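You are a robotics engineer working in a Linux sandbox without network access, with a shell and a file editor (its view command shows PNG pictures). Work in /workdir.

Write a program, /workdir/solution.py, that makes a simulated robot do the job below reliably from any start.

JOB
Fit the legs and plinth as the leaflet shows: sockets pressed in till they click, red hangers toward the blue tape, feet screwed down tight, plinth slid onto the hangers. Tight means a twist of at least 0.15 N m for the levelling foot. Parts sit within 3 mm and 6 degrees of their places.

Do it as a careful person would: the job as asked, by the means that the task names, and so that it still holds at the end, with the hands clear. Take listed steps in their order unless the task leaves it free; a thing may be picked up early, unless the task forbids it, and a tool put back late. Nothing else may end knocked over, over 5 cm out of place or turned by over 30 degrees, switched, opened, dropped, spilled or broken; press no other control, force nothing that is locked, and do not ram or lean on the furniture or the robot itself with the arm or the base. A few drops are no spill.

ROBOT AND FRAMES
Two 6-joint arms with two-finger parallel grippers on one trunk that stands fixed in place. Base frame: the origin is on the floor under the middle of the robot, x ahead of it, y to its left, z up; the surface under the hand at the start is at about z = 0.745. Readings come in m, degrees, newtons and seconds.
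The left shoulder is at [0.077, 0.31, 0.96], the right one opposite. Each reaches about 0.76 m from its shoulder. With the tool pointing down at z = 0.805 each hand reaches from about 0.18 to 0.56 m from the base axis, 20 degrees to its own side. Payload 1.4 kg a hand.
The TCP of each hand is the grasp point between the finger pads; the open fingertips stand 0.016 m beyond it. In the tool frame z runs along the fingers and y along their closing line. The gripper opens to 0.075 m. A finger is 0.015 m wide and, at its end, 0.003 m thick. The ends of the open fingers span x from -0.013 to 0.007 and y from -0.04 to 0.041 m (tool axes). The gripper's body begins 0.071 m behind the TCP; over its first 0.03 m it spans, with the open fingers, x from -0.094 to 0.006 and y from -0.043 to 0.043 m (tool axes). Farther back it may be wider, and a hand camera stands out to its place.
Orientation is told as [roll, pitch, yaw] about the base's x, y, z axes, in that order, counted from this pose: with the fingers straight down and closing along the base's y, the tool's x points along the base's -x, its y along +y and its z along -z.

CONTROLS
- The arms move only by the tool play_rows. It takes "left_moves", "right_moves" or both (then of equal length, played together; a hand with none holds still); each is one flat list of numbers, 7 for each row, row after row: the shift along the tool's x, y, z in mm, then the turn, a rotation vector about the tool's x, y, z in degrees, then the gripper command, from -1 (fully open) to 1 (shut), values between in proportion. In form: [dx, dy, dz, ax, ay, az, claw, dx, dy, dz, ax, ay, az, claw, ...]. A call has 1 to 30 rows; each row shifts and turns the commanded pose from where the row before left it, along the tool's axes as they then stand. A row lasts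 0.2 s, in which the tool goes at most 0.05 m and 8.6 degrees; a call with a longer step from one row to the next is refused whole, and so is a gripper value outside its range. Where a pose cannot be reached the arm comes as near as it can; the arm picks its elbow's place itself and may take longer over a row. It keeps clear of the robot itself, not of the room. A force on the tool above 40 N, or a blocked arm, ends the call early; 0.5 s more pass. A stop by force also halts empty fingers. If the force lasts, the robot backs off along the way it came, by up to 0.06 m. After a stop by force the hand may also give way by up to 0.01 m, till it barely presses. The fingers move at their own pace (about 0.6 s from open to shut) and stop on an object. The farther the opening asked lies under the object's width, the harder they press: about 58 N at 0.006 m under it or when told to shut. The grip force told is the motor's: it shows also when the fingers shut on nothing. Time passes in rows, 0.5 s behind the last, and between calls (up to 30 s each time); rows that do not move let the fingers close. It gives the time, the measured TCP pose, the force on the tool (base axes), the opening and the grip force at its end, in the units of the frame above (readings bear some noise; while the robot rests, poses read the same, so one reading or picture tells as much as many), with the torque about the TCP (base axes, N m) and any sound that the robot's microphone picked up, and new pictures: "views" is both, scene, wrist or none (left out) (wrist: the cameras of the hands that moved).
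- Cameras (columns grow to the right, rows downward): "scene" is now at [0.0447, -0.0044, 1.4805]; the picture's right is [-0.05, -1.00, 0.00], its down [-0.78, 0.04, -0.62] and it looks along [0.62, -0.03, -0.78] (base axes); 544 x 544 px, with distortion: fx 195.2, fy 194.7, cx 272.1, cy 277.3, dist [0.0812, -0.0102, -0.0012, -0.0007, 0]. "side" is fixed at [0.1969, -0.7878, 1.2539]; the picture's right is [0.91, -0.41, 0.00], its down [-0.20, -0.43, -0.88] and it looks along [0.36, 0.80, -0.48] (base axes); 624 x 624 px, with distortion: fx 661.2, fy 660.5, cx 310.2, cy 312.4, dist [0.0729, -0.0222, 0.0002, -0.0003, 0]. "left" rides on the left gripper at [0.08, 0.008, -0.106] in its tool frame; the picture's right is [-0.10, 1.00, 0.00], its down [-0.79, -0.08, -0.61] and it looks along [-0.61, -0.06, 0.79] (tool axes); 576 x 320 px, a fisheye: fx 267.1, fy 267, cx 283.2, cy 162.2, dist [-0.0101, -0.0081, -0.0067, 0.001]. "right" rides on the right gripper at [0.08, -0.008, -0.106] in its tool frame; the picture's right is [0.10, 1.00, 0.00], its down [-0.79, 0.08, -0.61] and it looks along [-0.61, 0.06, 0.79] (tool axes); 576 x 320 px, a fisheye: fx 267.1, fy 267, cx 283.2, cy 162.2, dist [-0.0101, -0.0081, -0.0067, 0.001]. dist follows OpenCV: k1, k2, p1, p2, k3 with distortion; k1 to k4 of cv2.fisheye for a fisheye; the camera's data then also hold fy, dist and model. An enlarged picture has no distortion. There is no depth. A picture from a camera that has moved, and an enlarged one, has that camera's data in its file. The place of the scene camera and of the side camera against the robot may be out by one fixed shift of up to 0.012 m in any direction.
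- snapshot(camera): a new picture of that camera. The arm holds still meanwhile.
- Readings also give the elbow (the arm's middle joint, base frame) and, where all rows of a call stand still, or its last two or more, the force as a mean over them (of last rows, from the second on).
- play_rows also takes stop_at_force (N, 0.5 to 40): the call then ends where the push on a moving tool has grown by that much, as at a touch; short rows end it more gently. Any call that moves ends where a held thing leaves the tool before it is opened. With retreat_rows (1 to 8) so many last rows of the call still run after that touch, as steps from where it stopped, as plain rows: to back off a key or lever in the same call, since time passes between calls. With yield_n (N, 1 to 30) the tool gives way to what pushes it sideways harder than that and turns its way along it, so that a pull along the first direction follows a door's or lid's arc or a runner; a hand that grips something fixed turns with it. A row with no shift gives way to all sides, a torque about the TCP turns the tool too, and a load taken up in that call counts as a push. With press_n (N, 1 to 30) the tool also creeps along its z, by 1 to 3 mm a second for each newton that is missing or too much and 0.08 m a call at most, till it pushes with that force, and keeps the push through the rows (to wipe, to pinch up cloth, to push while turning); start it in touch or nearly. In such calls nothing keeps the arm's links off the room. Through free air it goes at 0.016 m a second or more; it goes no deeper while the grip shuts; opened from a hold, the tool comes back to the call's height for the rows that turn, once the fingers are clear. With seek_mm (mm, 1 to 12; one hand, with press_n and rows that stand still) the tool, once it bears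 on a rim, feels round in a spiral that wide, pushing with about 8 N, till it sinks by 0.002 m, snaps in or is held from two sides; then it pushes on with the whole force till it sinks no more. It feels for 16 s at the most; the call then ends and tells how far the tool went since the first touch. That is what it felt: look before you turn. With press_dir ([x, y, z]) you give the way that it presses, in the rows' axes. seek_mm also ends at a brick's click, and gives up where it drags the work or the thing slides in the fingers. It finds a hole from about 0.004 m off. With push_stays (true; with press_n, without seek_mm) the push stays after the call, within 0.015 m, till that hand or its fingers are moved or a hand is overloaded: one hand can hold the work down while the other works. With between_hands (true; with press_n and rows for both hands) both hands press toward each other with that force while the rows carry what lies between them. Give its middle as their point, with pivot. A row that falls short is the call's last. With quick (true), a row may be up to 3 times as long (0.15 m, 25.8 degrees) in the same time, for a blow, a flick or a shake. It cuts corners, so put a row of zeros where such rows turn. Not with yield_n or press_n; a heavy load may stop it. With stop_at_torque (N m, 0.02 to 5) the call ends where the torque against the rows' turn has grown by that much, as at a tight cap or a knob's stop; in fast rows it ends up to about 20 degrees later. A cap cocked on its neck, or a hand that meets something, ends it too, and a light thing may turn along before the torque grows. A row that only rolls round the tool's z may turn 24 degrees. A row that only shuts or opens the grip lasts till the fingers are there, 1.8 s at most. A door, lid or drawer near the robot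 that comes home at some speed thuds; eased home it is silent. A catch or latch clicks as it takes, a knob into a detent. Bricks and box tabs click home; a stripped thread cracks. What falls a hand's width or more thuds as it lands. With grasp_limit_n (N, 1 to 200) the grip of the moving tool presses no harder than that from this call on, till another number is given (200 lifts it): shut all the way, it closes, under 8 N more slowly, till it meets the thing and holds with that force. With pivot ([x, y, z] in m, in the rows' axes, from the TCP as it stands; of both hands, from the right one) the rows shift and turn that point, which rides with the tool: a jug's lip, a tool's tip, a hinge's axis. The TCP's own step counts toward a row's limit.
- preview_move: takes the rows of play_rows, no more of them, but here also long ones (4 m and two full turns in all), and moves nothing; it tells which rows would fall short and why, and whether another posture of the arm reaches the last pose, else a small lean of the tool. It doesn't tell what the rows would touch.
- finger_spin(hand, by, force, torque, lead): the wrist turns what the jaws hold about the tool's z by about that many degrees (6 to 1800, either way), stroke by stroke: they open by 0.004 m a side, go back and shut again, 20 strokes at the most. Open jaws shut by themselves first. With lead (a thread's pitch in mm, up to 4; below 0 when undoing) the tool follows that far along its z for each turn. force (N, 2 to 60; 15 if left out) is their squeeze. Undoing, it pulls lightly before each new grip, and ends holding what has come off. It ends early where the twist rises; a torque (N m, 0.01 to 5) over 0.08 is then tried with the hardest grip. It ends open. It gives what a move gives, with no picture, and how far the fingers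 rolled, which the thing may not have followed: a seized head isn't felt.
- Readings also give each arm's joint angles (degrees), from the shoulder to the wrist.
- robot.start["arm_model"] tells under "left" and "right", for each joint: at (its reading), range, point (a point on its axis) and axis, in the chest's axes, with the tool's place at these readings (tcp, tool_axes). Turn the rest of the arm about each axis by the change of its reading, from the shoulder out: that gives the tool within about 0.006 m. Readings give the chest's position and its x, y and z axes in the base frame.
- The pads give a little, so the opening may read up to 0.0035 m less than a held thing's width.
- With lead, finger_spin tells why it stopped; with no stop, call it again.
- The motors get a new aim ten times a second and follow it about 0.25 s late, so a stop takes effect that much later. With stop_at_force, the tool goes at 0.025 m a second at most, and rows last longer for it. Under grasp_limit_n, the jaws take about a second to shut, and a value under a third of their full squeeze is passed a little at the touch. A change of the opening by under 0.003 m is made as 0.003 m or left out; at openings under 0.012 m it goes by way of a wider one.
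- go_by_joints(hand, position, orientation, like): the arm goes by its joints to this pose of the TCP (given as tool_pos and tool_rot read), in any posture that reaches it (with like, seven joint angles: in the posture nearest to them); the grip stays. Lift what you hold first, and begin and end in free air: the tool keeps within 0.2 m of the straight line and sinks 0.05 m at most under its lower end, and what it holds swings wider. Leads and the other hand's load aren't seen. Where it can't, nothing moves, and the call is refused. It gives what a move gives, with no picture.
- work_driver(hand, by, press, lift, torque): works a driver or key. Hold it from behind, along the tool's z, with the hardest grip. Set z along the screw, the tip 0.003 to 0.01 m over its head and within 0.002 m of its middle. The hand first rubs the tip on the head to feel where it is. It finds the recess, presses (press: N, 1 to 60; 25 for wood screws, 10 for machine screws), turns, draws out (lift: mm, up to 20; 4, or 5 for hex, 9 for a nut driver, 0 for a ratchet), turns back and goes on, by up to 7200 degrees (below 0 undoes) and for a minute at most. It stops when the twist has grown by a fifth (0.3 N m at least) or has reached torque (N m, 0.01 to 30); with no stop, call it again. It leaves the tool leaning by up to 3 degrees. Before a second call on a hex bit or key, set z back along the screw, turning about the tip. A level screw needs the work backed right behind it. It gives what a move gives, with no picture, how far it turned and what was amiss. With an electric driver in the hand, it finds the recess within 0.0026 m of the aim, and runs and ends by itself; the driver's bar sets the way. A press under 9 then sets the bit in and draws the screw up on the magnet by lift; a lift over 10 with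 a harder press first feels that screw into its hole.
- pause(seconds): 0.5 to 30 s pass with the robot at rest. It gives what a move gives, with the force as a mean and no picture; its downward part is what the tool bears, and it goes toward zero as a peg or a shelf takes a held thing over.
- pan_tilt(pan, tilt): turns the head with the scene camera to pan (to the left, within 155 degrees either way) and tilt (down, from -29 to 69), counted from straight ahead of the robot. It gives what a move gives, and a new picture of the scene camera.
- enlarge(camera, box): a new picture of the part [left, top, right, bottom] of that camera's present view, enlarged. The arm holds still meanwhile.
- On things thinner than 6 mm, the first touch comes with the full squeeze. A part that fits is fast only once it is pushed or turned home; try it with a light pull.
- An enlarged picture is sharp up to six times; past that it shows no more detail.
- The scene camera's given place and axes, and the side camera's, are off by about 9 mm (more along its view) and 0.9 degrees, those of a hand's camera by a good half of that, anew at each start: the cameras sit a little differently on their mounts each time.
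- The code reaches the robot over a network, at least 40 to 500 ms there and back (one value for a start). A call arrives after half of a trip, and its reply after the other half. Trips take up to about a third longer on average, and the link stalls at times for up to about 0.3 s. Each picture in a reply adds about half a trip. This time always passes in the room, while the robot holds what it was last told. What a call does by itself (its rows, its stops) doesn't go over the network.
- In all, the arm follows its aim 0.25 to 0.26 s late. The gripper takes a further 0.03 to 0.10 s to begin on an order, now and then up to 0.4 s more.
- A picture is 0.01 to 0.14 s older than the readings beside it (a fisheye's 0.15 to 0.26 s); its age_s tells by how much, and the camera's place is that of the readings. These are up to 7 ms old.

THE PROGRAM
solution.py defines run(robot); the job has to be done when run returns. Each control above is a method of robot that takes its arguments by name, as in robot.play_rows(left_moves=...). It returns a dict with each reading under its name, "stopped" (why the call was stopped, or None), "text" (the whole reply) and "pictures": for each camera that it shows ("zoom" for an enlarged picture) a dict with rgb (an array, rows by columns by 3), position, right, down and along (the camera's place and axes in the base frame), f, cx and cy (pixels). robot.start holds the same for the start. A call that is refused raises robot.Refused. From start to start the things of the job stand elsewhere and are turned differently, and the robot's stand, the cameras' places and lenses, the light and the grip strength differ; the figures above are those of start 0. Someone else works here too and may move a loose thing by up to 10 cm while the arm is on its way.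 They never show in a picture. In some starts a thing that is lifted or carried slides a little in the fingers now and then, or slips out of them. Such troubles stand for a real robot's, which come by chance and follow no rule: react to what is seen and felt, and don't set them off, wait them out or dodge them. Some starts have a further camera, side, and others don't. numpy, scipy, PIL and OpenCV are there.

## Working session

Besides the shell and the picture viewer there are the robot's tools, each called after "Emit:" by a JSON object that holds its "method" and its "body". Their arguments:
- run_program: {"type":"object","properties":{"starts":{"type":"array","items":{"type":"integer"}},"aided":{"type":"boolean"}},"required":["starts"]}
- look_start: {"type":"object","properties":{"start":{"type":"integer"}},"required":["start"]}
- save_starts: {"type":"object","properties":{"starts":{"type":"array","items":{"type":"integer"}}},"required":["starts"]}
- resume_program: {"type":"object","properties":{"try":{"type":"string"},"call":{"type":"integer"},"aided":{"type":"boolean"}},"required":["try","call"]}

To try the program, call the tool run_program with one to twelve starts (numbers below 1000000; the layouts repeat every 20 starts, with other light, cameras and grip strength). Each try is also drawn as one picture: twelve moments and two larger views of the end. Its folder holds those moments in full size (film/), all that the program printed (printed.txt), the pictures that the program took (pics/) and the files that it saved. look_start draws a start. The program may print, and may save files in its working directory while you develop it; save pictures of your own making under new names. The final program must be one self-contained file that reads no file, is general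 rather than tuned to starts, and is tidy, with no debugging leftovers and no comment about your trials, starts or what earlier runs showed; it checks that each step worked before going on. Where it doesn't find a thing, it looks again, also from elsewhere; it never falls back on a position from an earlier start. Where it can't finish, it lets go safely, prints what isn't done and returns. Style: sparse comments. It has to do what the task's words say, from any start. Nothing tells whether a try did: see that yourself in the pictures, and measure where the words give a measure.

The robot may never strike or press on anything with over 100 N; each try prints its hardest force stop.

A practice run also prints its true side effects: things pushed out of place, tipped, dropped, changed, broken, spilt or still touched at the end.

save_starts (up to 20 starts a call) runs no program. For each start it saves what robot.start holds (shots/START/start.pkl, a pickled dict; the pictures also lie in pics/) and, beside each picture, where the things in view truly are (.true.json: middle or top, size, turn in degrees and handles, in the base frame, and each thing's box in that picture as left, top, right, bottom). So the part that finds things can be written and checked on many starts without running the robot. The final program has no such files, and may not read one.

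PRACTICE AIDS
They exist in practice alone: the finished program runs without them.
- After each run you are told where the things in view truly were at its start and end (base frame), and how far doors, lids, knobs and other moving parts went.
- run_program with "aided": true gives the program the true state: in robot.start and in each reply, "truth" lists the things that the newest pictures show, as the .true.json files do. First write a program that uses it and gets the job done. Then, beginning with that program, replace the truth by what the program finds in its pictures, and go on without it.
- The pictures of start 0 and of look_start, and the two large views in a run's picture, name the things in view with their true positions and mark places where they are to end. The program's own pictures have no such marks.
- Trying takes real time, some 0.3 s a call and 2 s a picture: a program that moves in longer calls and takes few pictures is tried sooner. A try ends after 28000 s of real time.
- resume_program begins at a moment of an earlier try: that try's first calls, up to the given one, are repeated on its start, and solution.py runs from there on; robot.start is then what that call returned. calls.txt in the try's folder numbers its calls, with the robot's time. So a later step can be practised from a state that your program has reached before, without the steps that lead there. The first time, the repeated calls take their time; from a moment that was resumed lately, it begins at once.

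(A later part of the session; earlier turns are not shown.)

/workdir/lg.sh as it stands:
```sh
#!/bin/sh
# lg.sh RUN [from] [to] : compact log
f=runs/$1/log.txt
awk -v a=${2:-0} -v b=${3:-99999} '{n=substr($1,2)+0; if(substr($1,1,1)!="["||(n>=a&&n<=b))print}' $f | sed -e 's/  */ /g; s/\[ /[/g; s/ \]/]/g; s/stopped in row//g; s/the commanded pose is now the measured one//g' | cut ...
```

Emit:
{"method": "run_program", "body": {"starts": [63,66,79,64,78,69]}}

```text
start 63: the program ran to its end; ended at 803 s after 203 calls; force stops 0; side effects: none; picture: runs/016_start63/film.png
truly, at the start (base frame, m): upturned unit floor middle [0.408, 0.012, 0.765], turned -90.0 degrees; square leg post middle [0.45, 0.293, 0.793], turned 175.0 degrees; square leg post middle [0.272, 0.409, 0.793], turned -164.0 degrees; square leg post middle [0.264, 0.225, 0.793], turned -134.0 degrees; square leg post middle [0.243, 0.017, 0.793], turned 135.0 degrees; plinth hanger middle [0.236, -0.301, 0.761], turned -116.0 degrees; plinth hanger middle [0.345, -0.258, 0.762], turned 157.0 degrees; short plinth middle [0.431, -0.337, 0.798], turned 6.0 degrees; knock in leg socket middle [0.552, 0.386, 0.768], turned 136.0 degrees; knock in leg socket middle [0.366, 0.349, 0.772], turned 25.0 degrees; knock in leg socket middle [0.454, 0.392, 0.772], turned -93.0 degrees; knock in leg socket middle [0.281, 0.333, 0.772], turned 164.0 degrees; levelling foot middle [0.543, -0.162, 0.768], turned -170.0 degrees; levelling foot middle [0.496, -0.267, 0.769], turned -90.0 degrees; levelling foot middle [0.348, -0.168, 0.768], turned 14.0 degrees; levelling foot middle [0.416, -0.268, 0.769], turned -90.0 degrees
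truly, at the end (base frame, m): upturned unit floor middle [0.407, 0.012, 0.765], turned -89.0 degrees; square leg post middle [0.33, 0.096, 0.818], turned 90.0 degrees; square leg post middle [0.272, 0.409, 0.793], turned -164.0 degrees; square leg post middle [0.264, 0.225, 0.793], turned -134.0 degrees; square leg post middle [0.243, 0.017, 0.793], turned 135.0 degrees; plinth hanger middle [0.235, -0.301, 0.761], turned -117.0 degrees; plinth hanger middle [0.345, -0.258, 0.762], turned 157.0 degrees; short plinth middle [0.431, -0.337, 0.798], turned 6.0 degrees; knock in leg socket middle [0.552, 0.386, 0.768], turned 136.0 degrees; knock in leg socket middle [0.366, 0.349, 0.772], turned 25.0 degrees; knock in leg socket middle [0.33, 0.096, 0.783], turned -89.0 degrees; knock in leg socket middle [0.281, 0.333, 0.772], turned 164.0 degrees; levelling foot middle [0.329, 0.096, 0.866], turned 34.0 degrees; levelling foot middle [0.496, -0.267, 0.769], turned -90.0 degrees; levelling foot middle [0.348, -0.168, 0.768], turned 14.0 degrees; levelling foot middle [0.416, -0.268, 0.769], turned -90.0 degrees

start 66: the program ran to its end; ended at 852 s after 237 calls; force stops 0; side effects: none; picture: runs/016_start66/film.png
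truly, at the start (base frame, m): upturned unit floor middle [0.456, 0.079, 0.765], turned -91.0 degrees; square leg post middle [0.519, 0.409, 0.793], turned -2.0 degrees; square leg post middle [0.307, 0.121, 0.793], turned -178.0 degrees; square leg post middle [0.389, 0.351, 0.793], turned -37.0 degrees; square leg post middle [0.341, 0.316, 0.793], turned 16.0 degrees; plinth hanger middle [0.407, -0.14, 0.762], turned -150.0 degrees; plinth hanger middle [0.377, -0.21, 0.762], turned -94.0 degrees; short plinth middle [0.435, -0.302, 0.798], turned 179.0 degrees; knock in leg socket middle [0.459, 0.467, 0.772], turned 39.0 degrees; knock in leg socket middle [0.283, 0.218, 0.768], turned 81.0 degrees; knock in leg socket middle [0.295, 0.449, 0.772], turned -61.0 degrees; knock in leg socket middle [0.552, 0.464, 0.772], turned -100.0 degrees; levelling foot middle [0.571, -0.136, 0.769], turned 34.0 degrees; levelling foot middle [0.537, -0.203, 0.769], turned -91.0 degrees; levelling foot middle [0.484, -0.138, 0.769], turned -80.0 degrees; levelling foot middle [0.475, -0.249, 0.768], turned -105.0 degrees
truly, at the end (base frame, m): upturned unit floor middle [0.46, 0.071, 0.765], turned -90.0 degrees; square leg post middle [0.519, 0.409, 0.793], turned -2.0 degrees; square leg post middle [0.385, 0.154, 0.818], turned 90.0 degrees; square leg post middle [0.389, 0.35, 0.793], turned -37.0 degrees; square leg post middle [0.341, 0.316, 0.793], turned 16.0 degrees; plinth hanger middle [0.407, -0.141, 0.762], turned -150.0 degrees; plinth hanger middle [0.377, -0.21, 0.762], turned -94.0 degrees; short plinth middle [0.435, -0.302, 0.798], turned 179.0 degrees; knock in leg socket middle [0.385, 0.155, 0.783], turned 0.0 degrees; knock in leg socket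 middle [0.283, 0.218, 0.768], turned 81.0 degrees; knock in leg socket middle [0.295, 0.449, 0.772], turned -61.0 degrees; knock in leg socket middle [0.552, 0.464, 0.772], turned -100.0 degrees; levelling foot middle [0.385, 0.152, 0.866], turned -127.0 degrees; levelling foot middle [0.537, -0.203, 0.769], turned -91.0 degrees; levelling foot middle [0.484, -0.138, 0.769], turned -80.0 degrees; levelling foot middle [0.475, -0.249, 0.768], turned -105.0 degrees

start 79: the program ran to its end; ended at 800 s after 410 calls; force stops 0; side effects: legset foot0 is still touched; picture: runs/016_start79/film.png
truly, at the start (base frame, m): upturned unit floor middle [0.407, 0.015, 0.765], turned -90.0 degrees; square leg post middle [0.464, 0.425, 0.793], turned 164.0 degrees; square leg post middle [0.525, 0.413, 0.793], turned 169.0 degrees; square leg post middle [0.379, 0.402, 0.793], turned -96.0 degrees; square leg post middle [0.437, 0.382, 0.793], turned -171.0 degrees; plinth hanger middle [0.318, -0.164, 0.762], turned -131.0 degrees; plinth hanger middle [0.327, -0.251, 0.762], turned 94.0 degrees; short plinth middle [0.395, -0.366, 0.798], turned -180.0 degrees; knock in leg socket middle [0.547, 0.278, 0.768], turned 119.0 degrees; knock in leg socket middle [0.47, 0.196, 0.772], turned -19.0 degrees; knock in leg socket middle [0.253, 0.383, 0.772], turned -51.0 degrees; knock in leg socket middle [0.365, 0.195, 0.772], turned 112.0 degrees; levelling foot middle [0.479, -0.144, 0.768], turned 156.0 degrees; levelling foot middle [0.533, -0.264, 0.768], turned -99.0 degrees; levelling foot middle [0.414, -0.185, 0.769], turned -90.0 degrees; levelling foot middle [0.42, -0.296, 0.769], turned 36.0 degrees
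truly, at the end (base frame, m): upturned unit floor middle [0.406, 0.022, 0.765], turned -89.0 degrees; square leg post middle [0.456, 0.112, 0.818], turned 2.0 degrees; square leg post middle [0.525, 0.413, 0.793], turned 169.0 degrees; square leg post middle [0.379, 0.402, 0.793], turned -96.0 degrees; square leg post middle [0.437, 0.383, 0.793], turned -171.0 degrees; plinth hanger middle [0.318, -0.164, 0.762], turned -131.0 degrees; plinth hanger middle [0.327, -0.251, 0.762], turned 94.0 degrees; short plinth middle [0.395, -0.366, 0.798], turned -180.0 degrees; knock in leg socket middle [0.547, 0.278, 0.768], turned 119.0 degrees; knock in leg socket middle [0.456, 0.109, 0.784], turned 1.0 degrees; knock in leg socket middle [0.253, 0.383, 0.772], turned -51.0 degrees; knock in leg socket middle [0.365, 0.195, 0.772], turned 112.0 degrees; levelling foot middle [0.456, 0.115, 0.857], turned -50.0 degrees; levelling foot middle [0.533, -0.264, 0.768], turned -99.0 degrees; levelling foot middle [0.414, -0.185, 0.769], turned -90.0 degrees; levelling foot middle [0.42, -0.296, 0.769], turned 36.0 degrees

start 64: the program ran to its end; ended at 804 s after 433 calls; force stops 0; side effects: legset foot1 is still touched; picture: runs/016_start64/film.png
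truly, at the start (base frame, m): upturned unit floor middle [0.433, 0.06, 0.765], turned -13.0 degrees; square leg post middle [0.52, 0.25, 0.793], turned -122.0 degrees; square leg post middle [0.39, 0.463, 0.793], turned 22.0 degrees; square leg post middle [0.303, 0.383, 0.793], turned 21.0 degrees; square leg post middle [0.574, 0.24, 0.793], turned 12.0 degrees; plinth hanger middle [0.318, -0.133, 0.762], turned -77.0 degrees; plinth hanger middle [0.363, -0.255, 0.762], turned -28.0 degrees; short plinth middle [0.45, -0.321, 0.798], turned -180.0 degrees; knock in leg socket middle [0.588, 0.313, 0.772], turned 38.0 degrees; knock in leg socket middle [0.46, 0.483, 0.768], turned -98.0 degrees; knock in leg socket middle [0.545, 0.418, 0.772], turned 21.0 degrees; knock in leg socket middle [0.455, 0.275, 0.773], turned -90.0 degrees; levelling foot middle [0.55, -0.14, 0.769], turned -90.0 degrees; levelling foot middle [0.552, -0.256, 0.769], turned 145.0 degrees; levelling foot middle [0.46, -0.164, 0.769], turned -48.0 degrees; levelling foot middle [0.448, -0.267, 0.768], turned -173.0 degrees
truly, at the end (base frame, m): upturned unit floor middle [0.519, 0.053, 0.765], turned -97.0 degrees; square leg post middle [0.578, 0.255, 0.793], turned -59.0 degrees; square leg post middle [0.434, -0.022, 0.817], turned -99.0 degrees; square leg post middle [0.303, 0.383, 0.793], turned 21.0 degrees; square leg post middle [0.658, 0.246, 0.758], turned 41.0 degrees; plinth hanger middle [0.318, -0.133, 0.762], turned -78.0 degrees; plinth hanger middle [0.363, -0.255, 0.762], turned -29.0 degrees; short plinth middle [0.45, -0.321, 0.798], turned 180.0 degrees; knock in leg socket middle [0.588, 0.313, 0.772], turned 38.0 degrees; knock in leg socket middle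 [0.434, -0.022, 0.782], turned 83.0 degrees; knock in leg socket middle [0.545, 0.418, 0.772], turned 21.0 degrees; knock in leg socket middle [0.491, 0.294, 0.773], turned -28.0 degrees; levelling foot middle [0.55, -0.14, 0.769], turned -90.0 degrees; levelling foot middle [0.435, -0.022, 0.855], turned -159.0 degrees; levelling foot middle [0.46, -0.165, 0.769], turned -48.0 degrees; levelling foot middle [0.448, -0.267, 0.768], turned -173.0 degrees

start 78: the program ran to its end; ended at 804 s after 493 calls; force stops 0; side effects: legset foot2 is still touched; picture: runs/016_start78/film.png
truly, at the start (base frame, m): upturned unit floor middle [0.473, -0.005, 0.765], turned -91.0 degrees; square leg post middle [0.339, 0.39, 0.793], turned 134.0 degrees; square leg post middle [0.39, 0.442, 0.784], turned 133.0 degrees; square leg post middle [0.586, 0.393, 0.793], turned 164.0 degrees; square leg post middle [0.304, -0.033, 0.793], turned 73.0 degrees; plinth hanger middle [0.295, 0.027, 0.76], turned -155.0 degrees; plinth hanger middle [0.342, -0.32, 0.762], turned -159.0 degrees; short plinth middle [0.45, -0.386, 0.798], turned 179.0 degrees; knock in leg socket middle [0.56, 0.303, 0.773], turned -91.0 degrees; knock in leg socket middle [0.373, 0.207, 0.772], turned -159.0 degrees; knock in leg socket middle [0.379, 0.291, 0.772], turned 0.0 degrees; knock in leg socket middle [0.501, 0.392, 0.772], turned -25.0 degrees; levelling foot middle [0.554, -0.207, 0.769], turned -91.0 degrees; levelling foot middle [0.598, -0.319, 0.768], turned 149.0 degrees; levelling foot middle [0.474, -0.206, 0.769], turned -91.0 degrees; levelling foot middle [0.511, -0.33, 0.768], turned 158.0 degrees
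truly, at the end (base frame, m): upturned unit floor middle [0.49, 0.001, 0.765], turned -106.0 degrees; square leg post middle [0.339, 0.389, 0.793], turned 134.0 degrees; square leg post middle [0.39, 0.442, 0.784], turned 133.0 degrees; square leg post middle [0.586, 0.393, 0.793], turned 164.0 degrees; square leg post middle [0.516, -0.095, 0.817], turned -19.0 degrees; plinth hanger middle [0.294, 0.027, 0.76], turned -156.0 degrees; plinth hanger middle [0.342, -0.32, 0.762], turned -159.0 degrees; short plinth middle [0.45, -0.386, 0.798], turned 179.0 degrees; knock in leg socket middle [0.56, 0.303, 0.773], turned -91.0 degrees; knock in leg socket middle [0.516, -0.095, 0.782], turned 164.0 degrees; knock in leg socket middle [0.379, 0.291, 0.772], turned 0.0 degrees; knock in leg socket middle [0.501, 0.392, 0.772], turned -25.0 degrees; levelling foot middle [0.554, -0.207, 0.769], turned -91.0 degrees; levelling foot middle [0.598, -0.319, 0.768], turned 149.0 degrees; levelling foot middle [0.516, -0.095, 0.855], turned -96.0 degrees; levelling foot middle [0.511, -0.331, 0.768], turned 158.0 degrees

start 69: the program ran to its end; ended at 806 s after 421 calls; force stops 0; side effects: legset foot2 is still touched; picture: runs/016_start69/film.png
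truly, at the start (base frame, m): upturned unit floor middle [0.413, 0.097, 0.765], turned -90.0 degrees; square leg post middle [0.367, 0.577, 0.758], turned 66.0 degrees; square leg post middle [0.355, 0.402, 0.793], turned -179.0 degrees; square leg post middle [0.302, 0.479, 0.793], turned -95.0 degrees; square leg post middle [0.418, 0.378, 0.793], turned -64.0 degrees; plinth hanger middle [0.261, -0.099, 0.762], turned -61.0 degrees; plinth hanger middle [0.352, -0.234, 0.762], turned 88.0 degrees; short plinth middle [0.4, -0.284, 0.798], turned -180.0 degrees; knock in leg socket middle [0.243, 0.351, 0.768], turned 110.0 degrees; knock in leg socket middle [0.527, 0.286, 0.772], turned 46.0 degrees; knock in leg socket middle [0.56, 0.413, 0.768], turned -6.0 degrees; knock in leg socket middle [0.446, 0.502, 0.772], turned -92.0 degrees; levelling foot middle [0.566, -0.165, 0.759], turned -136.0 degrees; levelling foot middle [0.467, -0.161, 0.769], turned 1.0 degrees; levelling foot middle [0.357, -0.144, 0.768], turned -14.0 degrees; levelling foot middle [0.289, -0.177, 0.768], turned -100.0 degrees
truly, at the end (base frame, m): upturned unit floor middle [0.413, 0.1, 0.765], turned -91.0 degrees; square leg post middle [0.367, 0.577, 0.758], turned 66.0 degrees; square leg post middle [0.464, 0.014, 0.817], turned 177.0 degrees; square leg post middle [0.302, 0.479, 0.793], turned -95.0 degrees; square leg post middle [0.418, 0.378, 0.793], turned -64.0 degrees; plinth hanger middle [0.261, -0.099, 0.762], turned -61.0 degrees; plinth hanger middle [0.352, -0.234, 0.762], turned 88.0 degrees; short plinth middle [0.4, -0.283, 0.798], turned -180.0 degrees; knock in leg socket middle [0.243, 0.351, 0.768], turned 110.0 degrees; knock in leg socket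 middle [0.464, 0.014, 0.782], turned -1.0 degrees; knock in leg socket middle [0.56, 0.414, 0.768], turned -6.0 degrees; knock in leg socket middle [0.446, 0.502, 0.772], turned -92.0 degrees; levelling foot middle [0.566, -0.165, 0.759], turned -136.0 degrees; levelling foot middle [0.467, -0.161, 0.769], turned 1.0 degrees; levelling foot middle [0.464, 0.015, 0.855], turned 27.0 degrees; levelling foot middle [0.289, -0.177, 0.768], turned -100.0 degrees
```

```bash
cd /workdir && W=230 ./lg.sh 016_start78 | grep -v "still\|#" | head -90
```

```text
[23 38] errors [0.87 -0.02 0.09 0.39 0.34 1.28 0. -0. -0.1 -0.21 0.05 -0. -4.2 -4.06 0.33 -0.71 -0.09 0.04 -0.18 0.11 0.03]
[35 61] errors [0.28 -0.12 0.11 -1.71 0.21 1.32 -0. 0.03 -0.09 -0.29 0.08 0. -6.21 -2.18 0.4 -0.81 0.08 0.02 -0.09 -0.08 0.01]
[46 67] layout 18
[46 67] STEP socket 0
[46 67] MOVE left socket 9.62 False [0.37 0.21 0.76] [0.42 -0. 0.78] 1.61 0.0
[54 82] take [0.2 0.45 -0.48 -0.29 -0.01 0.09] width 33.3 34.5
[61 91] put down [0.46 0.05 -1.7 -0.01 -0.36 -0.01]
[64 94] STEP socket 0
[64 94] MOVE right socket 2.62 True [0.42 -0. 0.78] [0.52 -0.09 0.77] 15.25 15.0
[75 113] take [0.67 -0.61 0.24 -0.06 0.42 0.17] width 33.3 34.5
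[85 121] poised [0.8 0.21 1.6 0.22 -0.71 0.37]
[89 133] corner [-0.71 -0.7 -0.01] [0.87 0.85 2.32 inf] lean 15.05 depth 5.76 [-1.2 -0.19 4.23 0.17 0.35 -0.31]
[91 133] in? 0.03 0.19 4.66
[92 135] press 14 [-2.45 -0.12 1.67 0.33 0.3 -0.15] [-1.75 -1.2 13.58] None 
[93 137] ! play_rows snap None
[93 137] press 22 [-3.08 -0.56 -2.44 0.23 0.39 -0.07] [2.09 1.37 21.38] None snap
[99 143] inspect socket [0.03 -0.31 0.06] lean 0.25 felt 0.0 True
[99 143] STEP post 4
[99 143] MOVE right post 3.27 True [0.3 -0.03 0.75] [0.52 -0.09 0.78] 15.34 15.0
[105 151] take [-0.71 -0.27 0.59 0.38 0.05 -0.01] width 25.5 26.0
[118 162] poised [2.54 -0.86 0.71 0.46 -0.37 -0.11]
[122 174] corner [-0.72 -0.7 -0.] [3.36 1.66 inf inf] lean 4.34 depth 19.92 [-4.59 -5.31 1.96 -1.14 1.44 -0.85]
[123 177] slid [-5.19 -4.4 0.54 -0.69 0.92 0.43]
[128 181] inspect post [0.26 0.16 -0.94] lean 0.28 felt 0.55 False
[128 181] STEP foot 10
[128 181] MOVE right foot 4.25 True [0.51 -0.32 0.75] [0.52 -0.09 0.84] 22.91 22.5
[131 190] TROUBLE the foot is not where it was
[145 200] STEP foot 10
[145 200] MOVE right foot 4.25 True [0.51 -0.32 0.75] [0.52 -0.09 0.84] 22.89 22.5
[148 210] TROUBLE the foot is not where it was
[162 220] STEP foot 10
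[162 220] MOVE right foot 4.95 True [0.51 -0.32 0.75] [0.52 -0.09 0.84] 22.82 22.5
[165 230] TROUBLE the foot is not where it was
[179 241] STEP foot 10
[179 241] MOVE right foot 12.34 True [0.47 -0.2 0.75] [0.52 -0.09 0.84] 21.2 22.5
[188 257] take [0.07 0.39 -0.41 -0.24 0.18 0.08] width 43.0 42.4
[192 260] post's top -0.04 0.06
[198 265] poised [2.08 0.09 1.42 0.16 0.32 -0.06]
[201 274] stirred 2.26 [-1.68 0.2 11.76 0.18 0.18 0.15]
[206 281] side test [4.69 6.56] 2.68
[208 281] in? 0.41 -0.82 1.33
[209 285] first turn 66 [-1.2 0.97 10.86 -0.29 1.01 -59.74]
[212 288] ! ['right hand out of reach, approached as far as the arm can: row 3 (row 3: joint 4 at its end (1 is at the shoulder); short by 0.007 m and 0.0 degrees)']
[215 289] inspect foot [0.17 0.24 11.09] lean 0.35 felt 10.85 False
[215 289] STEP foot 10
[223 305] stroke 0 gap [0.39 -0.02 10.45] turned 135.01 135 None snap w 42.5 9.6 torque [-0.01 -0.03 0.08] yaw -91.51
[232 321] stroke 1 gap [0.61 0.02 9.81] turned 134.69 135 None snap w 43.0 14.4 torque [-0.05 0. 0.04] yaw -91.46
[242 337] stroke 2 gap [0.81 0.03 8.91] turned 134.49 135 None snap w 42.3 12.7 torque [0.03 0.09 0.06] yaw -91.34
[251 353] stroke 3 gap [0.45 0. 7.31] turned 134.38 135 None snap w 43.5 6.0 torque [-0.02 0.06 0.12] yaw -91.15
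[260 370] stroke 4 gap [0.55 0.01 6.52] turned 134.82 135 None snap w 42.3 9.6 torque [0. -0.05 0.08] yaw -91.46
[270 386] stroke 5 gap [0.32 0.01 5.09] turned 134.66 135 None snap w 43.0 13.7 torque [0.09 -0.04 0.1] yaw -91.41
[279 402] stroke 6 gap [0.62 0.03 4.11] turned 134.68 135 None snap w 42.5 13.1 torque [0.03 0.03 0.09] yaw -91.3
[289 418] stroke 7 gap [0.43 0.01 2.92] turned 134.63 135 None snap w 43.2 13.6 torque [0.05 0. 0.07] yaw -91.37
[298 433] stroke 8 gap [0.22 0.01 2.15] turned 134.71 135 None snap w 42.8 12.5 torque [0. 0.01 0.1] yaw -91.26
[306 448] stroke 9 gap [0.77 0.02 0.49] turned 134.81 135 None snap w 43.0 11.3 torque [0.09 0.03 0.02] yaw -91.16
[316 466] stroke 10 gap [0.17 0. 0.11] turned 133.83 135 None snap w 42.5 12.1 torque [-0.01 -0.04 0.39] yaw -91.62
[326 484] stroke 11 gap [0.2 0. -0.68] turned 133.69 135 None snap w 43.0 8.0 torque [0.06 -0.06 0.28] yaw -91.44
[335 503] stroke 12 gap [0.13 0.02 0.4] turned 133.42 135 None snap w 42.5 11.8 torque [0.05 -0.02 0.43] yaw -91.73
[344 521] stroke 13 gap [-0.36 -0.02 -1.] turned 133.72 135 None snap w 43.0 9.1 torque [0.15 0.03 0.38] yaw -91.33
[353 539] stroke 14 gap [0.02 -0.02 -0.44] turned 133.74 135 None snap w 43.0 9.5 torque [0.06 0.09 0.35] yaw -91.73
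[363 558] stroke 15 gap [0.79 0.04 -0.75] turned 133.49 135 None snap w 43.0 9.8 torque [0. -0.02 0.34] yaw -91.46
[372 574] stroke 16 gap [0.1 0.01 -0.81] turned 133.55 135 None snap w 43.0 9.7 torque [0.11 -0.04 0.35] yaw -91.78
[382 593] stroke 17 gap [0.3 0.02 -0.42] turned 133.57 135 None snap w 43.0 9.7 torque [0.05 0.01 0.36] yaw -91.85
[392 613] stroke 18 gap [0.26 0.01 -0.8] turned 133.63 135 None snap w 38.5 4.6 torque [0.03 -0.02 0.09] yaw -91.91
[402 632] ! play_rows None  20 (right hand): the held thing left the tool; 
[403 633] stroke 19 gap [0.49 0.02 -0.6] turned 131.0 135  20 (right hand): the held thing left the tool;  snap w 0.0 12.6 torque [-0.03 -0.06 -0.01] yaw -91.7
[411 649] stroke 20 gap [-0.02 0.03 0.05] turned 134.06 135 None snap w 42.5 10.0 torque [0.03 0.03 0.07] yaw -94.79
[421 668] stroke 21 gap [-0.11 -0.02 -0.72] turned 134.1 135 None snap w 42.8 7.8 torque [0.07 0.07 0.18] yaw -102.77
[429 683] stroke 22 gap [-0.1 -0.01 -0.93] turned 134.01 135 None snap w 43.0 8.2 torque [0.01 0. 0.17] yaw -102.99
[438 700] stroke 23 gap [-0.07 0. -0.66] turned 134.25 135 None snap w 43.0 8.4 torque [0.07 0. 0.17] yaw -102.89
[446 717] stroke 24 gap [-0.16 -0.01 -0.87] turned 133.51 135 None snap w 43.0 10.4 torque [0.08 0.02 0.22] yaw -103.19
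[455 733] stroke 25 gap [0.47 0.04 -0.8] turned 134.18 135 None snap w 43.0 8.3 torque [-0.03 0.06 0.17] yaw -104.58
[465 751] stroke 26 gap [0.35 0.02 -0.72] turned 133.53 135 None snap w 42.3 4.9 torque [-0.05 0.04 0.2] yaw -104.77
[474 768] stroke 27 gap [-0.12 -0.01 -0.85] turned 133.78 135 None snap w 43.0 9.0 torque [0.08 0.03 0.23] yaw -105.12
[483 786] stroke 28 gap [-0.09 -0. -0.66] turned 133.89 135 None snap w 43.0 9.1 torque [0. -0.09 0.19] yaw -105.2
[493 804] Traceback (most recent call last):
 File "solution.py", line 2176, in run
 try: _run(r)
 ~~~~^^^
 File "solution.py", line 2133, in run
 job.work()
 ~~~~~~~~^^
 File "solution.py", line 2117, in work
 begun = self.step(place, begun)
 File "solution.py", line 2188, in _logged_step
 return _step(job,place,begun)
 File "solution.py", line 2067, in step
 return self.screw(place) if place.kind is FOOT else self.finish(place)
 ~~~~~~~~~~^^^^^^^
 File "solution.py", line 2226, in _both
```

```bash
cd /workdir && W=330 ./lg.sh 016_start63 | grep -v "still\|#" | tail -32
```

```text
[178 635] spin ['fingers rolled: 9.0', 'strokes: 3'] [-2.35 -0.81 -6.32 0.36 0.32 -44.07] [-0.02, 0.02, 0.02]
[183 640] foot [-0.88 0.58 9.33] yaw -88.99 [0.41 0.02]
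[187 712] spin ['fingers rolled: 26.0', 'strokes: 3'] [-1.43 -1.11 -7.02 0.26 -0.17 -43.95] [-0.03, 0.01, 0.0]
[192 717] foot [-0.91 0.64 9.09] yaw -89.07 [0.41 0.02]
[195 785] spin ['fingers rolled: 9.0', 'strokes: 3'] [-3.98 -0.19 -11.36 1.05 0.92 -44.4] [-0.02, 0.02, 0.0]
[203 802] Traceback (most recent call last):
 File "solution.py", line 2176, in run
 try: _run(r)
 ~~~~^^^
 File "solution.py", line 2133, in run
 job.work()
 ~~~~~~~~^^
 File "solution.py", line 2111, in work
 self.survey()
 ~~~~~~~~~~~^^
 File "solution.py", line 1538, in survey
 self.park(self.arm)
 ~~~~~~~~~^^^^^^^^^^
 File "solution.py", line 1526, in park
 arm.play(arm.swing(arm.ordered, pointing((0.1, 0.53 * side, 0.98), 80 * side)))
 ~~~~~~~~^^^^^^^^^^^^^^^^^^^^^^^^^^^^^^^^^^^^^^^^^^^^^^^^^^^^^^^^^^^^^^^^^^^^^^^
 File "solution.py", line 680, in play
 reply = self.robot.play_rows(**{self.hand + "_moves": [float(v) for v in rows]}, **options)
 File "solution.py", line 2168, in f
 r = getattr(s._r, name)(**k); s._keep(name, k, r)
 ~~~~~~~^^^^^^^^^^^^
 File "solution.py", line 2165, in _keep
 if s.clock>LIMIT: raise SystemError('time')
 ^^^^^^^^^^^^^^^^^^^^^^^^^
SystemError: time

[203 802] END real 1336.57 cpu 41.52
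```

```bash
cd /workdir && for r in 64 69; do echo == $r; W=170 ./lg.sh 016_start$r | grep -v "still\|#\|errors\|File\|~~\|^ " | sed -e 's/None snap//; s/stroke/s/' | head -64; done
```

```text
== 64
[51 88] layout 17
[51 88] STEP socket 2
[51 88] MOVE left socket 3.91 True [0.46 0.48 0.76] [0.51 -0.03 0.77] 4.65 22.5
[60 128] take [0.09 0.69 0.06 0.08 -0.15 0.01] width 33.7 34.5
[69 139] poised [-2.24 -1.24 0.55 -0.07 -0.17 -0.51]
[73 152] corner [-0.85 -0.53 -0.01] [1.62 inf 1.88 1.64] lean 23.06 depth 6.28 [-0.2 -0.16 3.72 0.04 -0.05 -0.48]
[75 152] in? 3.36 0.05 4.9
[76 154] press 14 [-1.69 -0.2 -2.07 -0.21 -0.37 -0.53] [0.72 -0.79 12.79] None 
[77 156] ! play_rows snap None
[77 156] press 22 [-4.73 1.03 -10.44 0.19 0.26 -0.7] [3.78 -3.56 17.96] 
[83 163] inspect socket [0.12 0.04 0.48] lean 0.6 felt 0.0 True
[83 163] STEP post 6
[83 163] MOVE left post 4.87 True [0.39 0.47 0.75] [0.5 -0.04 0.78] 20.79 22.5
[90 178] take [0.26 0.14 -0.61 0.12 -0.15 0.24] width 25.2 26.0
[100 190] poised [-0.87 -0.59 0.83 -0.51 -1.08 0.39]
[104 202] corner [-0.85 -0.52 -0.01] [1.51 inf inf 2.27] lean 21.34 depth 22.0 [-2.98 1.78 -0.16 1.68 0.63 -0.82]
[105 204] slid [-3.49 0.13 -2.69 0.67 0.62 -0.04]
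[110 208] inspect post [-0.7 0.08 -0.76] lean 0.37 felt 0.0 False
[110 208] STEP foot 12
[110 208] MOVE right foot 4.18 True [0.56 -0.25 0.75] [0.5 -0.04 0.84] 20.99 22.5
[121 229] take [1.25 -0.55 -0.86 -0.01 -0.11 -0.1] width 41.6 42.4
[126 239] post's top -0.05 -0.1
[132 244] poised [-1.71 1.46 -1.72 -0.04 -0.19 0.02]
[135 253] stirred 2.73 [-0.86 -1.29 11.27 -0.58 0.32 -0.28]
[140 260] side test [5.06 6.09] 2.64
[142 260] in? -0.18 -0.99 2.0
[143 266] first turn 114 [-0.85 0.85 10.68 0.31 -0.05 -107.7]
[148 270] inspect foot [0.05 0.16 9.33] lean 0.71 felt 10.68 False
[148 270] STEP foot 12
[155 286] s 0 gap [-0.29 -0.03 10.55] turned 119.88 120 None w 43.0 11.8 torque [0.07 -0.07 0.07] yaw -14.11
[163 301] s 1 gap [0.62 0. 9.53] turned 119.74 120 None w 43.3 6.6 torque [0.03 0. 0.09] yaw -13.83
[173 318] s 2 gap [-0.27 -0.03 8.33] turned 119.53 120 None w 43.3 12.8 torque [0.04 -0.07 0.07] yaw -14.07
[183 335] s 3 gap [0.89 -0.01 9.95] turned 119.74 120 None w 43.1 10.3 torque [0. -0.02 0.12] yaw -13.88
[193 351] s 4 gap [-0.3 -0.03 6.18] turned 119.54 120 None w 43.0 13.1 torque [-0.05 -0.07 0.06] yaw -13.78
[201 367] s 5 gap [-0.2 -0.03 5.31] turned 119.75 120 None w 43.1 13.1 torque [-0.05 -0.02 0.05] yaw -14.01
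[211 384] s 6 gap [-0.22 -0.04 4.59] turned 119.76 120 None w 43.3 6.3 torque [-0.01 -0.04 0.08] yaw -14.04
[221 402] s 7 gap [-0.43 -0.05 3.66] turned 120.1 120 None w 43.0 12.5 torque [0.02 0.02 0.08] yaw -14.01
[230 418] s 8 gap [-0.04 -0.02 3.13] turned 119.12 120 None w 43.3 6.4 torque [0.02 0.03 0.02] yaw -13.98
[239 436] s 9 gap [-0.41 -0.05 1.77] turned 119.72 120 None w 42.8 12.5 torque [0. -0.08 0.08] yaw -13.99
[249 452] s 10 gap [-0.33 -0.04 0.71] turned 119.44 120 None w 42.6 9.4 torque [-0.01 -0.03 0.12] yaw -13.96
[258 471] s 11 gap [-0.17 -0.04 -0.34] turned 119.55 120 None w 42.6 5.5 torque [0.04 0. 0.2] yaw -14.02
[268 490] s 12 gap [-0.13 -0.05 -0.75] turned 119.18 120 None w 42.7 7.7 torque [0.09 -0.09 0.13] yaw -14.31
[278 508] s 13 gap [-0.37 -0.06 -0.66] turned 119.72 120 None w 42.8 6.6 torque [0.08 -0.03 0.12] yaw -16.0
[288 526] s 14 gap [-0.19 -0.06 -0.72] turned 118.78 120 None w 43.0 8.2 torque [0.08 -0.01 0.17] yaw -16.81
[298 540] ! play_rows None  4 (right hand): the torque grew by the amount asked; 
[299 541] s 15 gap [-0.22 -0.05 -0.57] turned 11.41 120  4 (right hand): the torque grew by the amount asked;  w 43.0 10.5 torque [0.03 -0.01 0.] yaw -16.97
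[309 555] s 16 gap [-0.65 -0.07 -1.47] turned 118.79 120 None w 42.1 10.2 torque [0.02 0.13 0.1] yaw -16.87
[314 561] TROUBLE the floor is not where it was
[328 573] STEP foot 12
[337 606] s 0 gap [0.47 0.11 -0.63] turned 148.15 150 None w 43.3 10.3 torque [0.14 0. 0.25] yaw -42.38
[346 625] s 1 gap [0.32 0.07 -1.14] turned 148.29 150 None w 43.4 10.9 torque [0.08 -0.05 0.38] yaw -43.13
[356 646] s 2 gap [0.31 0.07 -0.85] turned 147.95 150 None w 43.3 10.5 torque [0.1 0.04 0.34] yaw -44.58
[366 665] s 3 gap [0.15 0.02 0.48] turned 147.81 150 None w 43.0 9.5 torque [0.12 -0.01 0.37] yaw -45.11
[375 684] s 4 gap [0.3 0.07 -1.29] turned 148.6 150 None w 43.3 9.4 torque [0.15 -0.01 0.36] yaw -46.89
[384 703] s 5 gap [0.26 0.04 -1.25] turned 148.31 150 None w 42.6 7.5 torque [0.1 -0.14 0.28] yaw -47.26
[393 721] s 6 gap [0.28 0.12 1.01] turned 148.81 150 None w 42.8 8.3 torque [0.15 0.04 0.19] yaw -53.64
[403 741] s 7 gap [0.28 0.02 -0.62] turned 149.08 150 None w 42.4 6.6 torque [-0.01 -0.01 0.25] yaw -61.37
[413 763] s 8 gap [-0.17 -0.08 -1.02] turned 147.98 150 None w 43.1 8.8 torque [0.08 0.07 0.2] yaw -86.84
[423 784] s 9 gap [-0.18 -0.09 -1.39] turned 148.52 150 None w 41.0 9.0 torque [-0.01 0.11 0.18] yaw -93.77
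[433 804] Traceback (most recent call last):
SystemError: time

[433 804] END real 1888.63 cpu 124.91
== 69
[51 88] layout 9
[51 88] STEP socket 0
[51 88] MOVE left socket 1.48 True [0.53 0.28 0.77] [0.47 0.01 0.77] 11.39 15.0
[60 116] take [1.37 -0.35 0.3 0.2 0.22 -0.18] width 33.0 34.5
[69 125] poised [-1.18 -1.36 1.47 0.13 -0.1 0.11]
[73 138] corner [-0.71 -0.7 0.] [0.78 0.21 inf 1.19] lean 14.33 depth 6.39 [-0.28 -1.36 3.62 -0.28 -0.12 -0.46]
[75 138] in? 2.24 -0.47 4.93
[76 142] press 14 [-0.79 -0.99 0.54 0.17 0.12 -0.37] [-0.19 -0.23 13.34] None 
[77 144] ! play_rows snap None
[77 144] press 22 [-1.71 -0.35 -5.85 0.26 0.41 -0.34] [-2.72 1.28 19.65] 
[83 150] inspect socket [-0.14 -0.08 0.48] lean 1.18 felt 0.0 True
[83 150] STEP post 4
[83 150] MOVE left post 1.95 True [0.36 0.4 0.75] [0.47 0.01 0.78] 13.94 15.0
[90 164] take [-2.22 0.73 -0.19 -0.21 -0.43 0.28] width 25.5 26.0
[100 176] poised [1.32 -0.9 3.1 -0.27 0.17 0.82]
[104 189] corner [0.71 0.7 -0.] [1.12 1.1 inf 0.77] lean 14.09 depth 21.11 [-0.7 1.96 0.77 0.76 0.47 -0.37]
[105 192] slid [-0.72 1.16 -0.23 0.31 -0.15 0.2]
[110 196] inspect post [-0.05 0.44 -0.38] lean 0.21 felt 0.0 False
[110 196] STEP foot 10
[110 196] MOVE left foot 3.99 True [0.36 -0.15 0.75] [0.47 0.01 0.84] 21.35 22.5
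[118 209] take [-0.51 0.22 -0.19 0.13 -0.2 -0.05] width 43.0 42.4
[122 214] post's top -0.03 0.38
[127 219] poised [0.1 0.58 -0.48 -0.07 -0.22 0.09]
[128 227] stirred 2.12 [-1.02 -0.27 11.88 -0.04 0.51 -0.03]
[133 235] side test [5. 6.44] 1.71
[135 235] in? -0.17 -1.48 2.23
[136 241] first turn 126 [-0.95 -1.25 10.95 0.49 -0.56 -119.75]
[141 246] inspect foot [-0.27 0.2 10.04] lean 0.39 felt 10.95 False
[141 246] STEP foot 10
[149 265] s 0 gap [-0.1 0.14 10.7] turned 133.98 135  w 43.0 12.0 torque [0.03 0.02 0.09] yaw -90.15
[157 281] s 1 gap [-0.02 0.02 9.07] turned 134.92 135  w 42.3 12.6 torque [-0.06 -0.04 0.08] yaw -89.92
[166 300] s 2 gap [-0.16 0.31 7.67] turned 134.34 135  w 43.0 13.6 torque [-0.02 -0.08 0.05] yaw -90.28
[175 319] s 3 gap [-0.32 0.62 6.11] turned 134.49 135  w 42.6 12.3 torque [-0.02 -0.07 0.09] yaw -90.2
[184 337] s 4 gap [-0.02 -0. 5.67] turned 134.69 135  w 42.9 12.7 torque [-0.11 -0.01 0.04] yaw -90.11
[193 356] s 5 gap [-0.02 0.02 4.73] turned 134.85 135  w 42.6 13.9 torque [-0.08 -0.09 0.08] yaw -90.02
[202 374] s 6 gap [-0.01 0.01 3.24] turned 134.89 135  w 43.0 12.3 torque [0.02 -0.08 0.12] yaw -90.14
[211 391] s 7 gap [-0.02 0.02 2.4] turned 134.34 135  w 42.8 10.8 torque [-0.06 -0.1 0.08] yaw -90.08
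[220 409] s 8 gap [-0.15 0.25 -0.16] turned 134.34 135  w 42.8 14.3 torque [-0.05 -0.01 0.09] yaw -90.15
[229 428] s 9 gap [-0.02 0.03 0.09] turned 134.25 135  w 42.6 6.5 torque [0.03 0.03 0.15] yaw -90.03
[238 446] s 10 gap [-0.03 0.05 -0.74] turned 134.15 135  w 42.8 6.0 torque [0.06 -0.04 0.13] yaw -90.19
[248 464] s 11 gap [-0.05 0.11 -0.82] turned 133.85 135  w 42.9 7.7 torque [0.06 0.02 0.11] yaw -90.4
[257 482] s 12 gap [-0.04 0.06 -0.82] turned 134.1 135  w 42.8 5.9 torque [0.04 -0.02 0.15] yaw -90.42
[266 501] s 13 gap [-0.05 0.09 -0.9] turned 134.2 135  w 42.9 8.1 torque [0.06 -0.1 0.13] yaw -90.53
[276 519] s 14 gap [-0.01 0.02 -0.86] turned 133.89 135  w 42.8 7.4 torque [0.07 -0.09 0.1] yaw -90.42
[286 539] s 15 gap [-0.04 0.04 -0.93] turned 134.2 135  w 42.8 7.1 torque [0.06 -0.07 0.09] yaw -90.55
[296 558] s 16 gap [-0.04 0.08 -0.82] turned 133.98 135  w 42.1 9.5 torque [0.06 -0.16 0.22] yaw -90.64
[305 578] s 17 gap [-0.03 0.04 -0.78] turned 134.35 135  w 42.8 6.7 torque [0. 0.04 0.16] yaw -90.49
[314 598] s 18 gap [-0.02 0.03 -0.78] turned 134.5 135  w 42.8 7.4 torque [-0.01 0.03 0.16] yaw -90.73
[323 616] s 19 gap [-0.02 0.05 -0.86] turned 134.19 135  w 42.8 7.3 torque [0.09 -0.05 0.14] yaw -90.75
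[333 635] s 20 gap [-0.05 0.11 -0.98] turned 134.49 135  w 42.8 6.4 torque [0.07 -0.04 0.17] yaw -90.96
[343 654] s 21 gap [-0.03 0.04 -0.87] turned 134.7 135  w 42.8 5.6 torque [-0.05 -0.03 0.1] yaw -90.94
[353 673] s 22 gap [-0.04 0.08 -0.85] turned 133.74 135  w 42.9 8.5 torque [0.03 -0.07 0.13] yaw -90.75
[363 691] s 23 gap [-0.01 0.02 -0.84] turned 134.14 135  w 42.8 7.1 torque [0.04 0. 0.13] yaw -90.87
[373 709] s 24 gap [-0.21 0.45 -0.85] turned 134.65 135  w 42.8 6.6 torque [0.01 -0.04 0.15] yaw -91.12
[383 728] s 25 gap [-0.05 0.08 -1.02] turned 134.65 135  w 42.6 6.7 torque [-0.02 -0.09 0.13] yaw -91.08
[393 746] s 26 gap [-0.39 0.75 -0.3] turned 134.04 135  w 42.8 7.2 torque [0.02 0. 0.2] yaw -91.16
[402 766] s 27 gap [-0.04 0.06 -0.85] turned 134.45 135  w 42.8 7.1 torque [0.05 -0.06 0.14] yaw -91.12
[412 786] ! play_rows None  20 (left hand): the held thing left the tool; 
[413 787] s 28 gap [-0.23 0.44 -1.33] turned 133.46 135  20 (left hand): the held thing left the tool;  snap w 0.0 12.4 torque [-0.04 -0.03 0.02] yaw -91.27
[421 806] Traceback (most recent call last):
SystemError: time

[421 806] END real 1790.65 cpu 74.39
```

```bash
cd /workdir
grep -a "locate" runs/016_start*/log.txt | sed -e 's/  */ /g; s/runs.016_//; s/.log.txt//' | cut -c1-120; for r in 79 66 63; do echo == $r; W=150 ./lg.sh 016_start$r 40 260| grep -v "still\|#\|errors\|File\|~~\|^ \|stroke\|STEP\|spin\|foot \[" | head -36; done
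```

```text
start63:[51 99] #13 locate socket 0.98/234 [ 1.4 6. -3.3 -0.2 -1.6 -0.1]
start63:[80 146] #22 locate post 0.94/158 [-0.1 4.2 -1.9 0.3 -0.3 -1.3]
start63:[105 196] #29 locate foot 0.99/129 [ 2.6 -3.2 0.3 -0.7 -1.8 -3.2]
start64:[54 121] #13 locate socket 0.95/237 [-1.7 9. -6.8 3.1 -2.1 1.1]
start64:[85 171] #22 locate post 0.96/158 [-2. -1.6 -1.8 -0.7 -0.3 -1.2]
start64:[115 222] #29 locate foot 0.98/132 [-0.1 -1.7 -1.1 -0.2 -1.2 -1.9]
start66:[54 137] #13 locate socket 0.96/224 [-0.1 8.9 -2.9 0.7 -1.2 -0.2]
start66:[87 188] #22 locate post 0.90/198 [-0.8 -1.7 -1.4 0. -1.4 0.2]
start66:[118 246] #29 locate foot 0.99/134 [ 0.2 -2.9 -1.3 -1. -1.5 -2.8]
start69:[54 108] #13 locate socket 0.90/235 [ 4.4 1.2 -4.5 0.4 -1.4 -1.1]
start69:[85 157] #22 locate post 0.93/158 [-2.6 5. -0.5 0.5 -0.8 0.9]
start69:[112 202] #29 locate foot 0.95/131 [-1.6 -3.7 4. -0.7 -1.6 0.5]
start78:[49 76] #13 locate socket 0.96/234 [-1.1 1.2 -3.6 0.1 -1.4 -0.4]
start78:[69 107] #15 locate socket 0.97/237 [-0.8 2.8 -1.1 -0.8 0.9 -0.7]
start78:[101 146] #24 locate post 0.91/158 [ 9.2 -5.5 -1.7 -5.4 -10. -0.7]
start78:[131 190] #33 locate foot 0.00/0 [0. 0. 0. 0. 0. 0.]
start78:[148 210] #35 locate foot 0.00/0 [0. 0. 0. 0. 0. 0.]
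start78:[165 230] #37 locate foot 0.00/0 [0. 0. 0. 0. 0. 0.]
start78:[182 251] #39 locate foot 0.99/130 [-2.2 -1.6 0.3 -0.7 -0.6 0.1]
start79:[49 117] #13 locate socket 0.99/247 [-0.1 1.5 -2.1 -0.5 -1.3 -0.4]
start79:[81 169] #22 locate post 0.96/152 [-1.6 8.8 -3.4 1. -0.6 2.1]
start79:[108 218] #29 locate foot 0.75/128 [ 2.4 -2.9 0. 3.6 -9.8 -9.6]
== 79
[46 90] layout 16
[46 90] MOVE left socket 0.48 True [0.47 0.21 0.76] [0.46 0.11 0.77] 5.86 7.5
[54 124] take [-0.41 -0.2 -0.32 -0.12 0.13 0.05] width 33.0 34.5
[64 134] poised [-0.35 -0.24 -0.09 0.18 0.63 -0.09]
[68 147] corner [0.71 -0.71 -0.] [0.38 0.07 0.06 0.38] lean 7.85 depth 6.19 [0.68 -1.39 3.81 -0.34 -0.13 0.2]
[70 147] in? 0.72 -0.14 4.78
[71 150] press 14 [-0.42 -1.9 0.82 -0.45 0.27 0.18] [0.62 -0.42 13.94] None 
[72 152] ! play_rows snap None
[72 152] press 22 [-2.11 -2.3 -5.12 -0.66 0.66 0.15] [1.39 -1.19 19.77] None snap
[78 159] inspect socket [-0.07 -0.08 0.55] lean 0.33 felt 0.0 True
[78 159] MOVE left post 0.0 True [0.46 0.43 0.75] [0.46 0.11 0.78] 0.68 0.0
[85 176] take [0.37 -0.03 0.38 -0.18 0.22 -0.02] width 25.2 26.0
[96 192] poised [-0.11 -0.15 -0.43 0.67 0.41 -0.16]
[100 206] corner [-0.71 -0.71 -0.] [0.24 0.18 5.4 0.31] lean 1.27 depth 21.19 [-2.32 0.16 0.72 0.1 1.01 -0.56]
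[101 208] slid [-1.57 -0.89 -0.63 0.07 0.31 0.03]
[106 213] inspect post [-0.32 0.2 -1.47] lean 0.48 felt 0.0 False
[106 213] MOVE left foot 4.01 True [0.48 -0.14 0.76] [0.46 0.11 0.84] 37.82 7.5
[114 227] take [-1.29 -0.38 -1.79 0.01 0.13 0.03] width 42.9 42.4
[119 238] post's top 0.13 -0.23
[124 243] poised [-0.55 0.85 -1.67 -0.6 -0. 0.15]
[127 253] stirred 2.36 [-0.17 -0.87 11.65 -0.06 -0.04 -0.29]
[132 262] side test [5.42 5.81] 2.0
[134 262] in? -0.06 -0.33 2.16
[135 266] first turn 66 [-0.33 0.29 11.65 -0.38 -0.33 -59.69]
[230 456] ! play_rows None  16 (left hand): the held thing left the tool; 
[240 475] ! play_rows None  18 (left hand): the held thing left the tool; 
[250 494] ! play_rows None  18 (left hand): the held thing left the tool; 
SystemError: time

== 66
[51 98] layout 6
[51 98] MOVE left socket 0.48 True [0.45 0.46 0.76] [0.38 0.16 0.77] 5.99 7.5
[60 146] take [0.17 -1.05 -0.27 0.07 -0.07 0.04] width 33.2 34.5
[70 158] poised [-0.92 -0.41 -2.1 0.06 -0. -0.18]
[74 171] corner [0.69 -0.73 -0.] [0.39 0.36 0.05 0.08] lean 7.93 depth 6.14 [1.76 -0.97 3.86 -0.01 -0.34 0.]
[76 171] in? 0.08 1.17 5.28
[77 174] press 14 [1.1 -1.03 0.92 -0.09 -0.17 0.06] [1.51 -0.33 13.96] None 
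[78 176] press 22 [-0.81 -0.91 -2.36 -0.28 0.04 0.04] [1.82 -0.81 19.12] None 
[79 178] ! play_rows snap None
[79 178] press 30 [-3.72 0.04 -7.51 0.07 1.11 0.02] [1.89 -1.86 23.61] None snap
[85 185] inspect socket [0.1 -0.2 1.01] lean 1.16 felt 0.0 True
[85 185] MOVE left post 0.0 True [0.3 0.12 0.75] [0.38 0.16 0.78] 0.79 0.0
[93 196] take [-1.22 -0. -1.02 0.17 -0.11 -0.14] width 25.2 26.0
[103 208] poised [-0.24 0.42 2.23 0.21 -0.2 0.07]
[107 222] corner [0.69 -0.72 -0.01] [0.23 0.19 0.19 0.22] lean 0.6 depth 13.43 [-1.48 -1.94 8.46 -0.41 0.19 -0.82]
[108 225] slid [-0.52 -1.08 -0.88 -0.28 -0.37 -0.03]
[113 230] inspect post [-0.96 0.04 -2.23] lean 0.23 felt 0.0 False
[113 230] MOVE right foot 11.18 True [0.56 -0.14 0.75] [0.38 0.16 0.84] 26.59 30.0
[124 254] take [1.27 0.85 -0.48 0.23 -0.29 -0.22] width 42.8 42.4
[128 259] post's top -0.02 0.03
[134 265] poised [-0.35 -0.97 -0.58 -0.68 -0.47 0.16]
[137 275] stirred 2.39 [-1.27 -1.65 11.61 -0.15 0.07 -0.11]
[142 284] side test [6.88 5.28] 2.17
[144 284] in? 1.72 -0.85 2.4
[145 288] first turn 48 [-1.27 -0.67 12.18 0.17 0.03 -41.65]
[150 292] freedom 36.37
[162 386] ! ['left hand out of reach, approached as far as the arm can: row 1 (row 1: joint 6 at its end (1 is at the shoulder); short by 0.001 m and 
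[166 390] ! ['left hand out of reach, approached as far as the arm can: row 1 (row 1: joint 6 at its end (1 is at the shoulder); short by 0.001 m and 
[168 392] ! ['left hand out of reach, approached as far as the arm can: row 1 (row 1: joint 6 at its end (1 is at the shoulder); short by 0.001 m and 
[170 394] ! ['left hand out of reach, approached as far as the arm can: row 1 (row 1: joint 6 at its end (1 is at the shoulder); short by 0.001 m and 
[175 462] ! ['left hand out of reach, approached as far as the arm can: row 1 (row 1: joint 6 at its end (1 is at the shoulder); short by 0.002 m and 
[179 466] ! ['left hand out of reach, approached as far as the arm can: row 1 (row 1: joint 6 at its end (1 is at the shoulder); short by 0.001 m and 
[181 468] ! ['left hand out of reach, approached as far as the arm can: row 1 (row 1: joint 6 at its end (1 is at the shoulder); short by 0.002 m and 
[183 470] ! ['left hand out of reach, approached as far as the arm can: row 1 (row 1: joint 6 at its end (1 is at the shoulder); short by 0.002 m and 
[188 540] ! ['left hand out of reach, approached as far as the arm can: row 1 (row 1: joint 6 at its end (1 is at the shoulder); short by 0.002 m and 
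[192 545] ! ['left hand out of reach, approached as far as the arm can: row 1 (row 1: joint 6 at its end (1 is at the shoulder); short by 0.001 m and 
== 63
[48 82] layout 3
[48 82] MOVE left socket 0.48 True [0.46 0.4 0.76] [0.34 0.1 0.77] 5.73 7.5
[56 106] take [-0.56 -0.55 0.11 -0.37 0.04 0.15] width 33.2 34.5
[64 116] poised [-0.57 -1.16 -1.68 0.19 -0.42 0.06]
[68 130] corner [0.71 -0.7 -0.] [0.43 0.37 0.04 0.1] lean 8.58 depth 5.16 [0.49 -1.36 4.84 -0.04 -0.32 0.53]
[70 130] in? -0.28 1.05 4.2
[71 133] press 14 [0.89 -0.14 2.44 0.2 -0.43 0.98] [-0.57 -0.29 15.89] None 
[72 135] ! play_rows snap None
[72 135] press 22 [1.04 0.61 -2.02 0.31 -0.52 0.99] [2.1 -3.02 20.3] None snap
[78 141] inspect socket [0.1 0.14 1.] lean 0.56 felt 0.0 True
[78 141] MOVE left post 0.0 True [0.45 0.3 0.75] [0.34 0.1 0.78] 0.69 0.0
[83 151] take [0.09 0.11 0.71 0.02 0.18 0.02] width 25.2 26.0
[92 162] poised [0.05 0.52 0.34 0.15 -0.36 0.29]
[94 173] corner [-0.72 0.7 -0.] [0.19 0.2 0.26 0.21] lean 0.83 depth 16.63 [-2.94 1.2 5.26 0.08 0.85 -0.92]
[95 176] slid [-1.57 1.25 1.45 -0.01 0.23 -0.21]
[100 181] inspect post [-0.66 0.25 -2.51] lean 0.79 felt 1.45 False
[100 181] MOVE right foot 1.56 True [0.54 -0.15 0.75] [0.34 0.1 0.84] 12.9 15.0
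[111 204] take [0.42 0.66 0.06 0.02 -0.02 -0.15] width 42.2 42.4
[115 209] post's top -0.15 -0.07
[119 214] poised [-0.01 -2.7 0.02 0.57 -0.18 0.47]
[122 224] stirred 2.08 [-1.35 -0.73 11.9 -0.15 0.14 -0.01]
[127 233] side test [6.49 5.66] 1.99
[129 233] in? 2.23 0.03 1.13
[130 240] first turn 150 [-1.42 -0.38 10.42 -0.01 1.59 -143.67]
[135 245] freedom 30.97
[203 802] Traceback (most recent call last):
SystemError: time

[203 802] END real 1336.57 cpu 41.52
```

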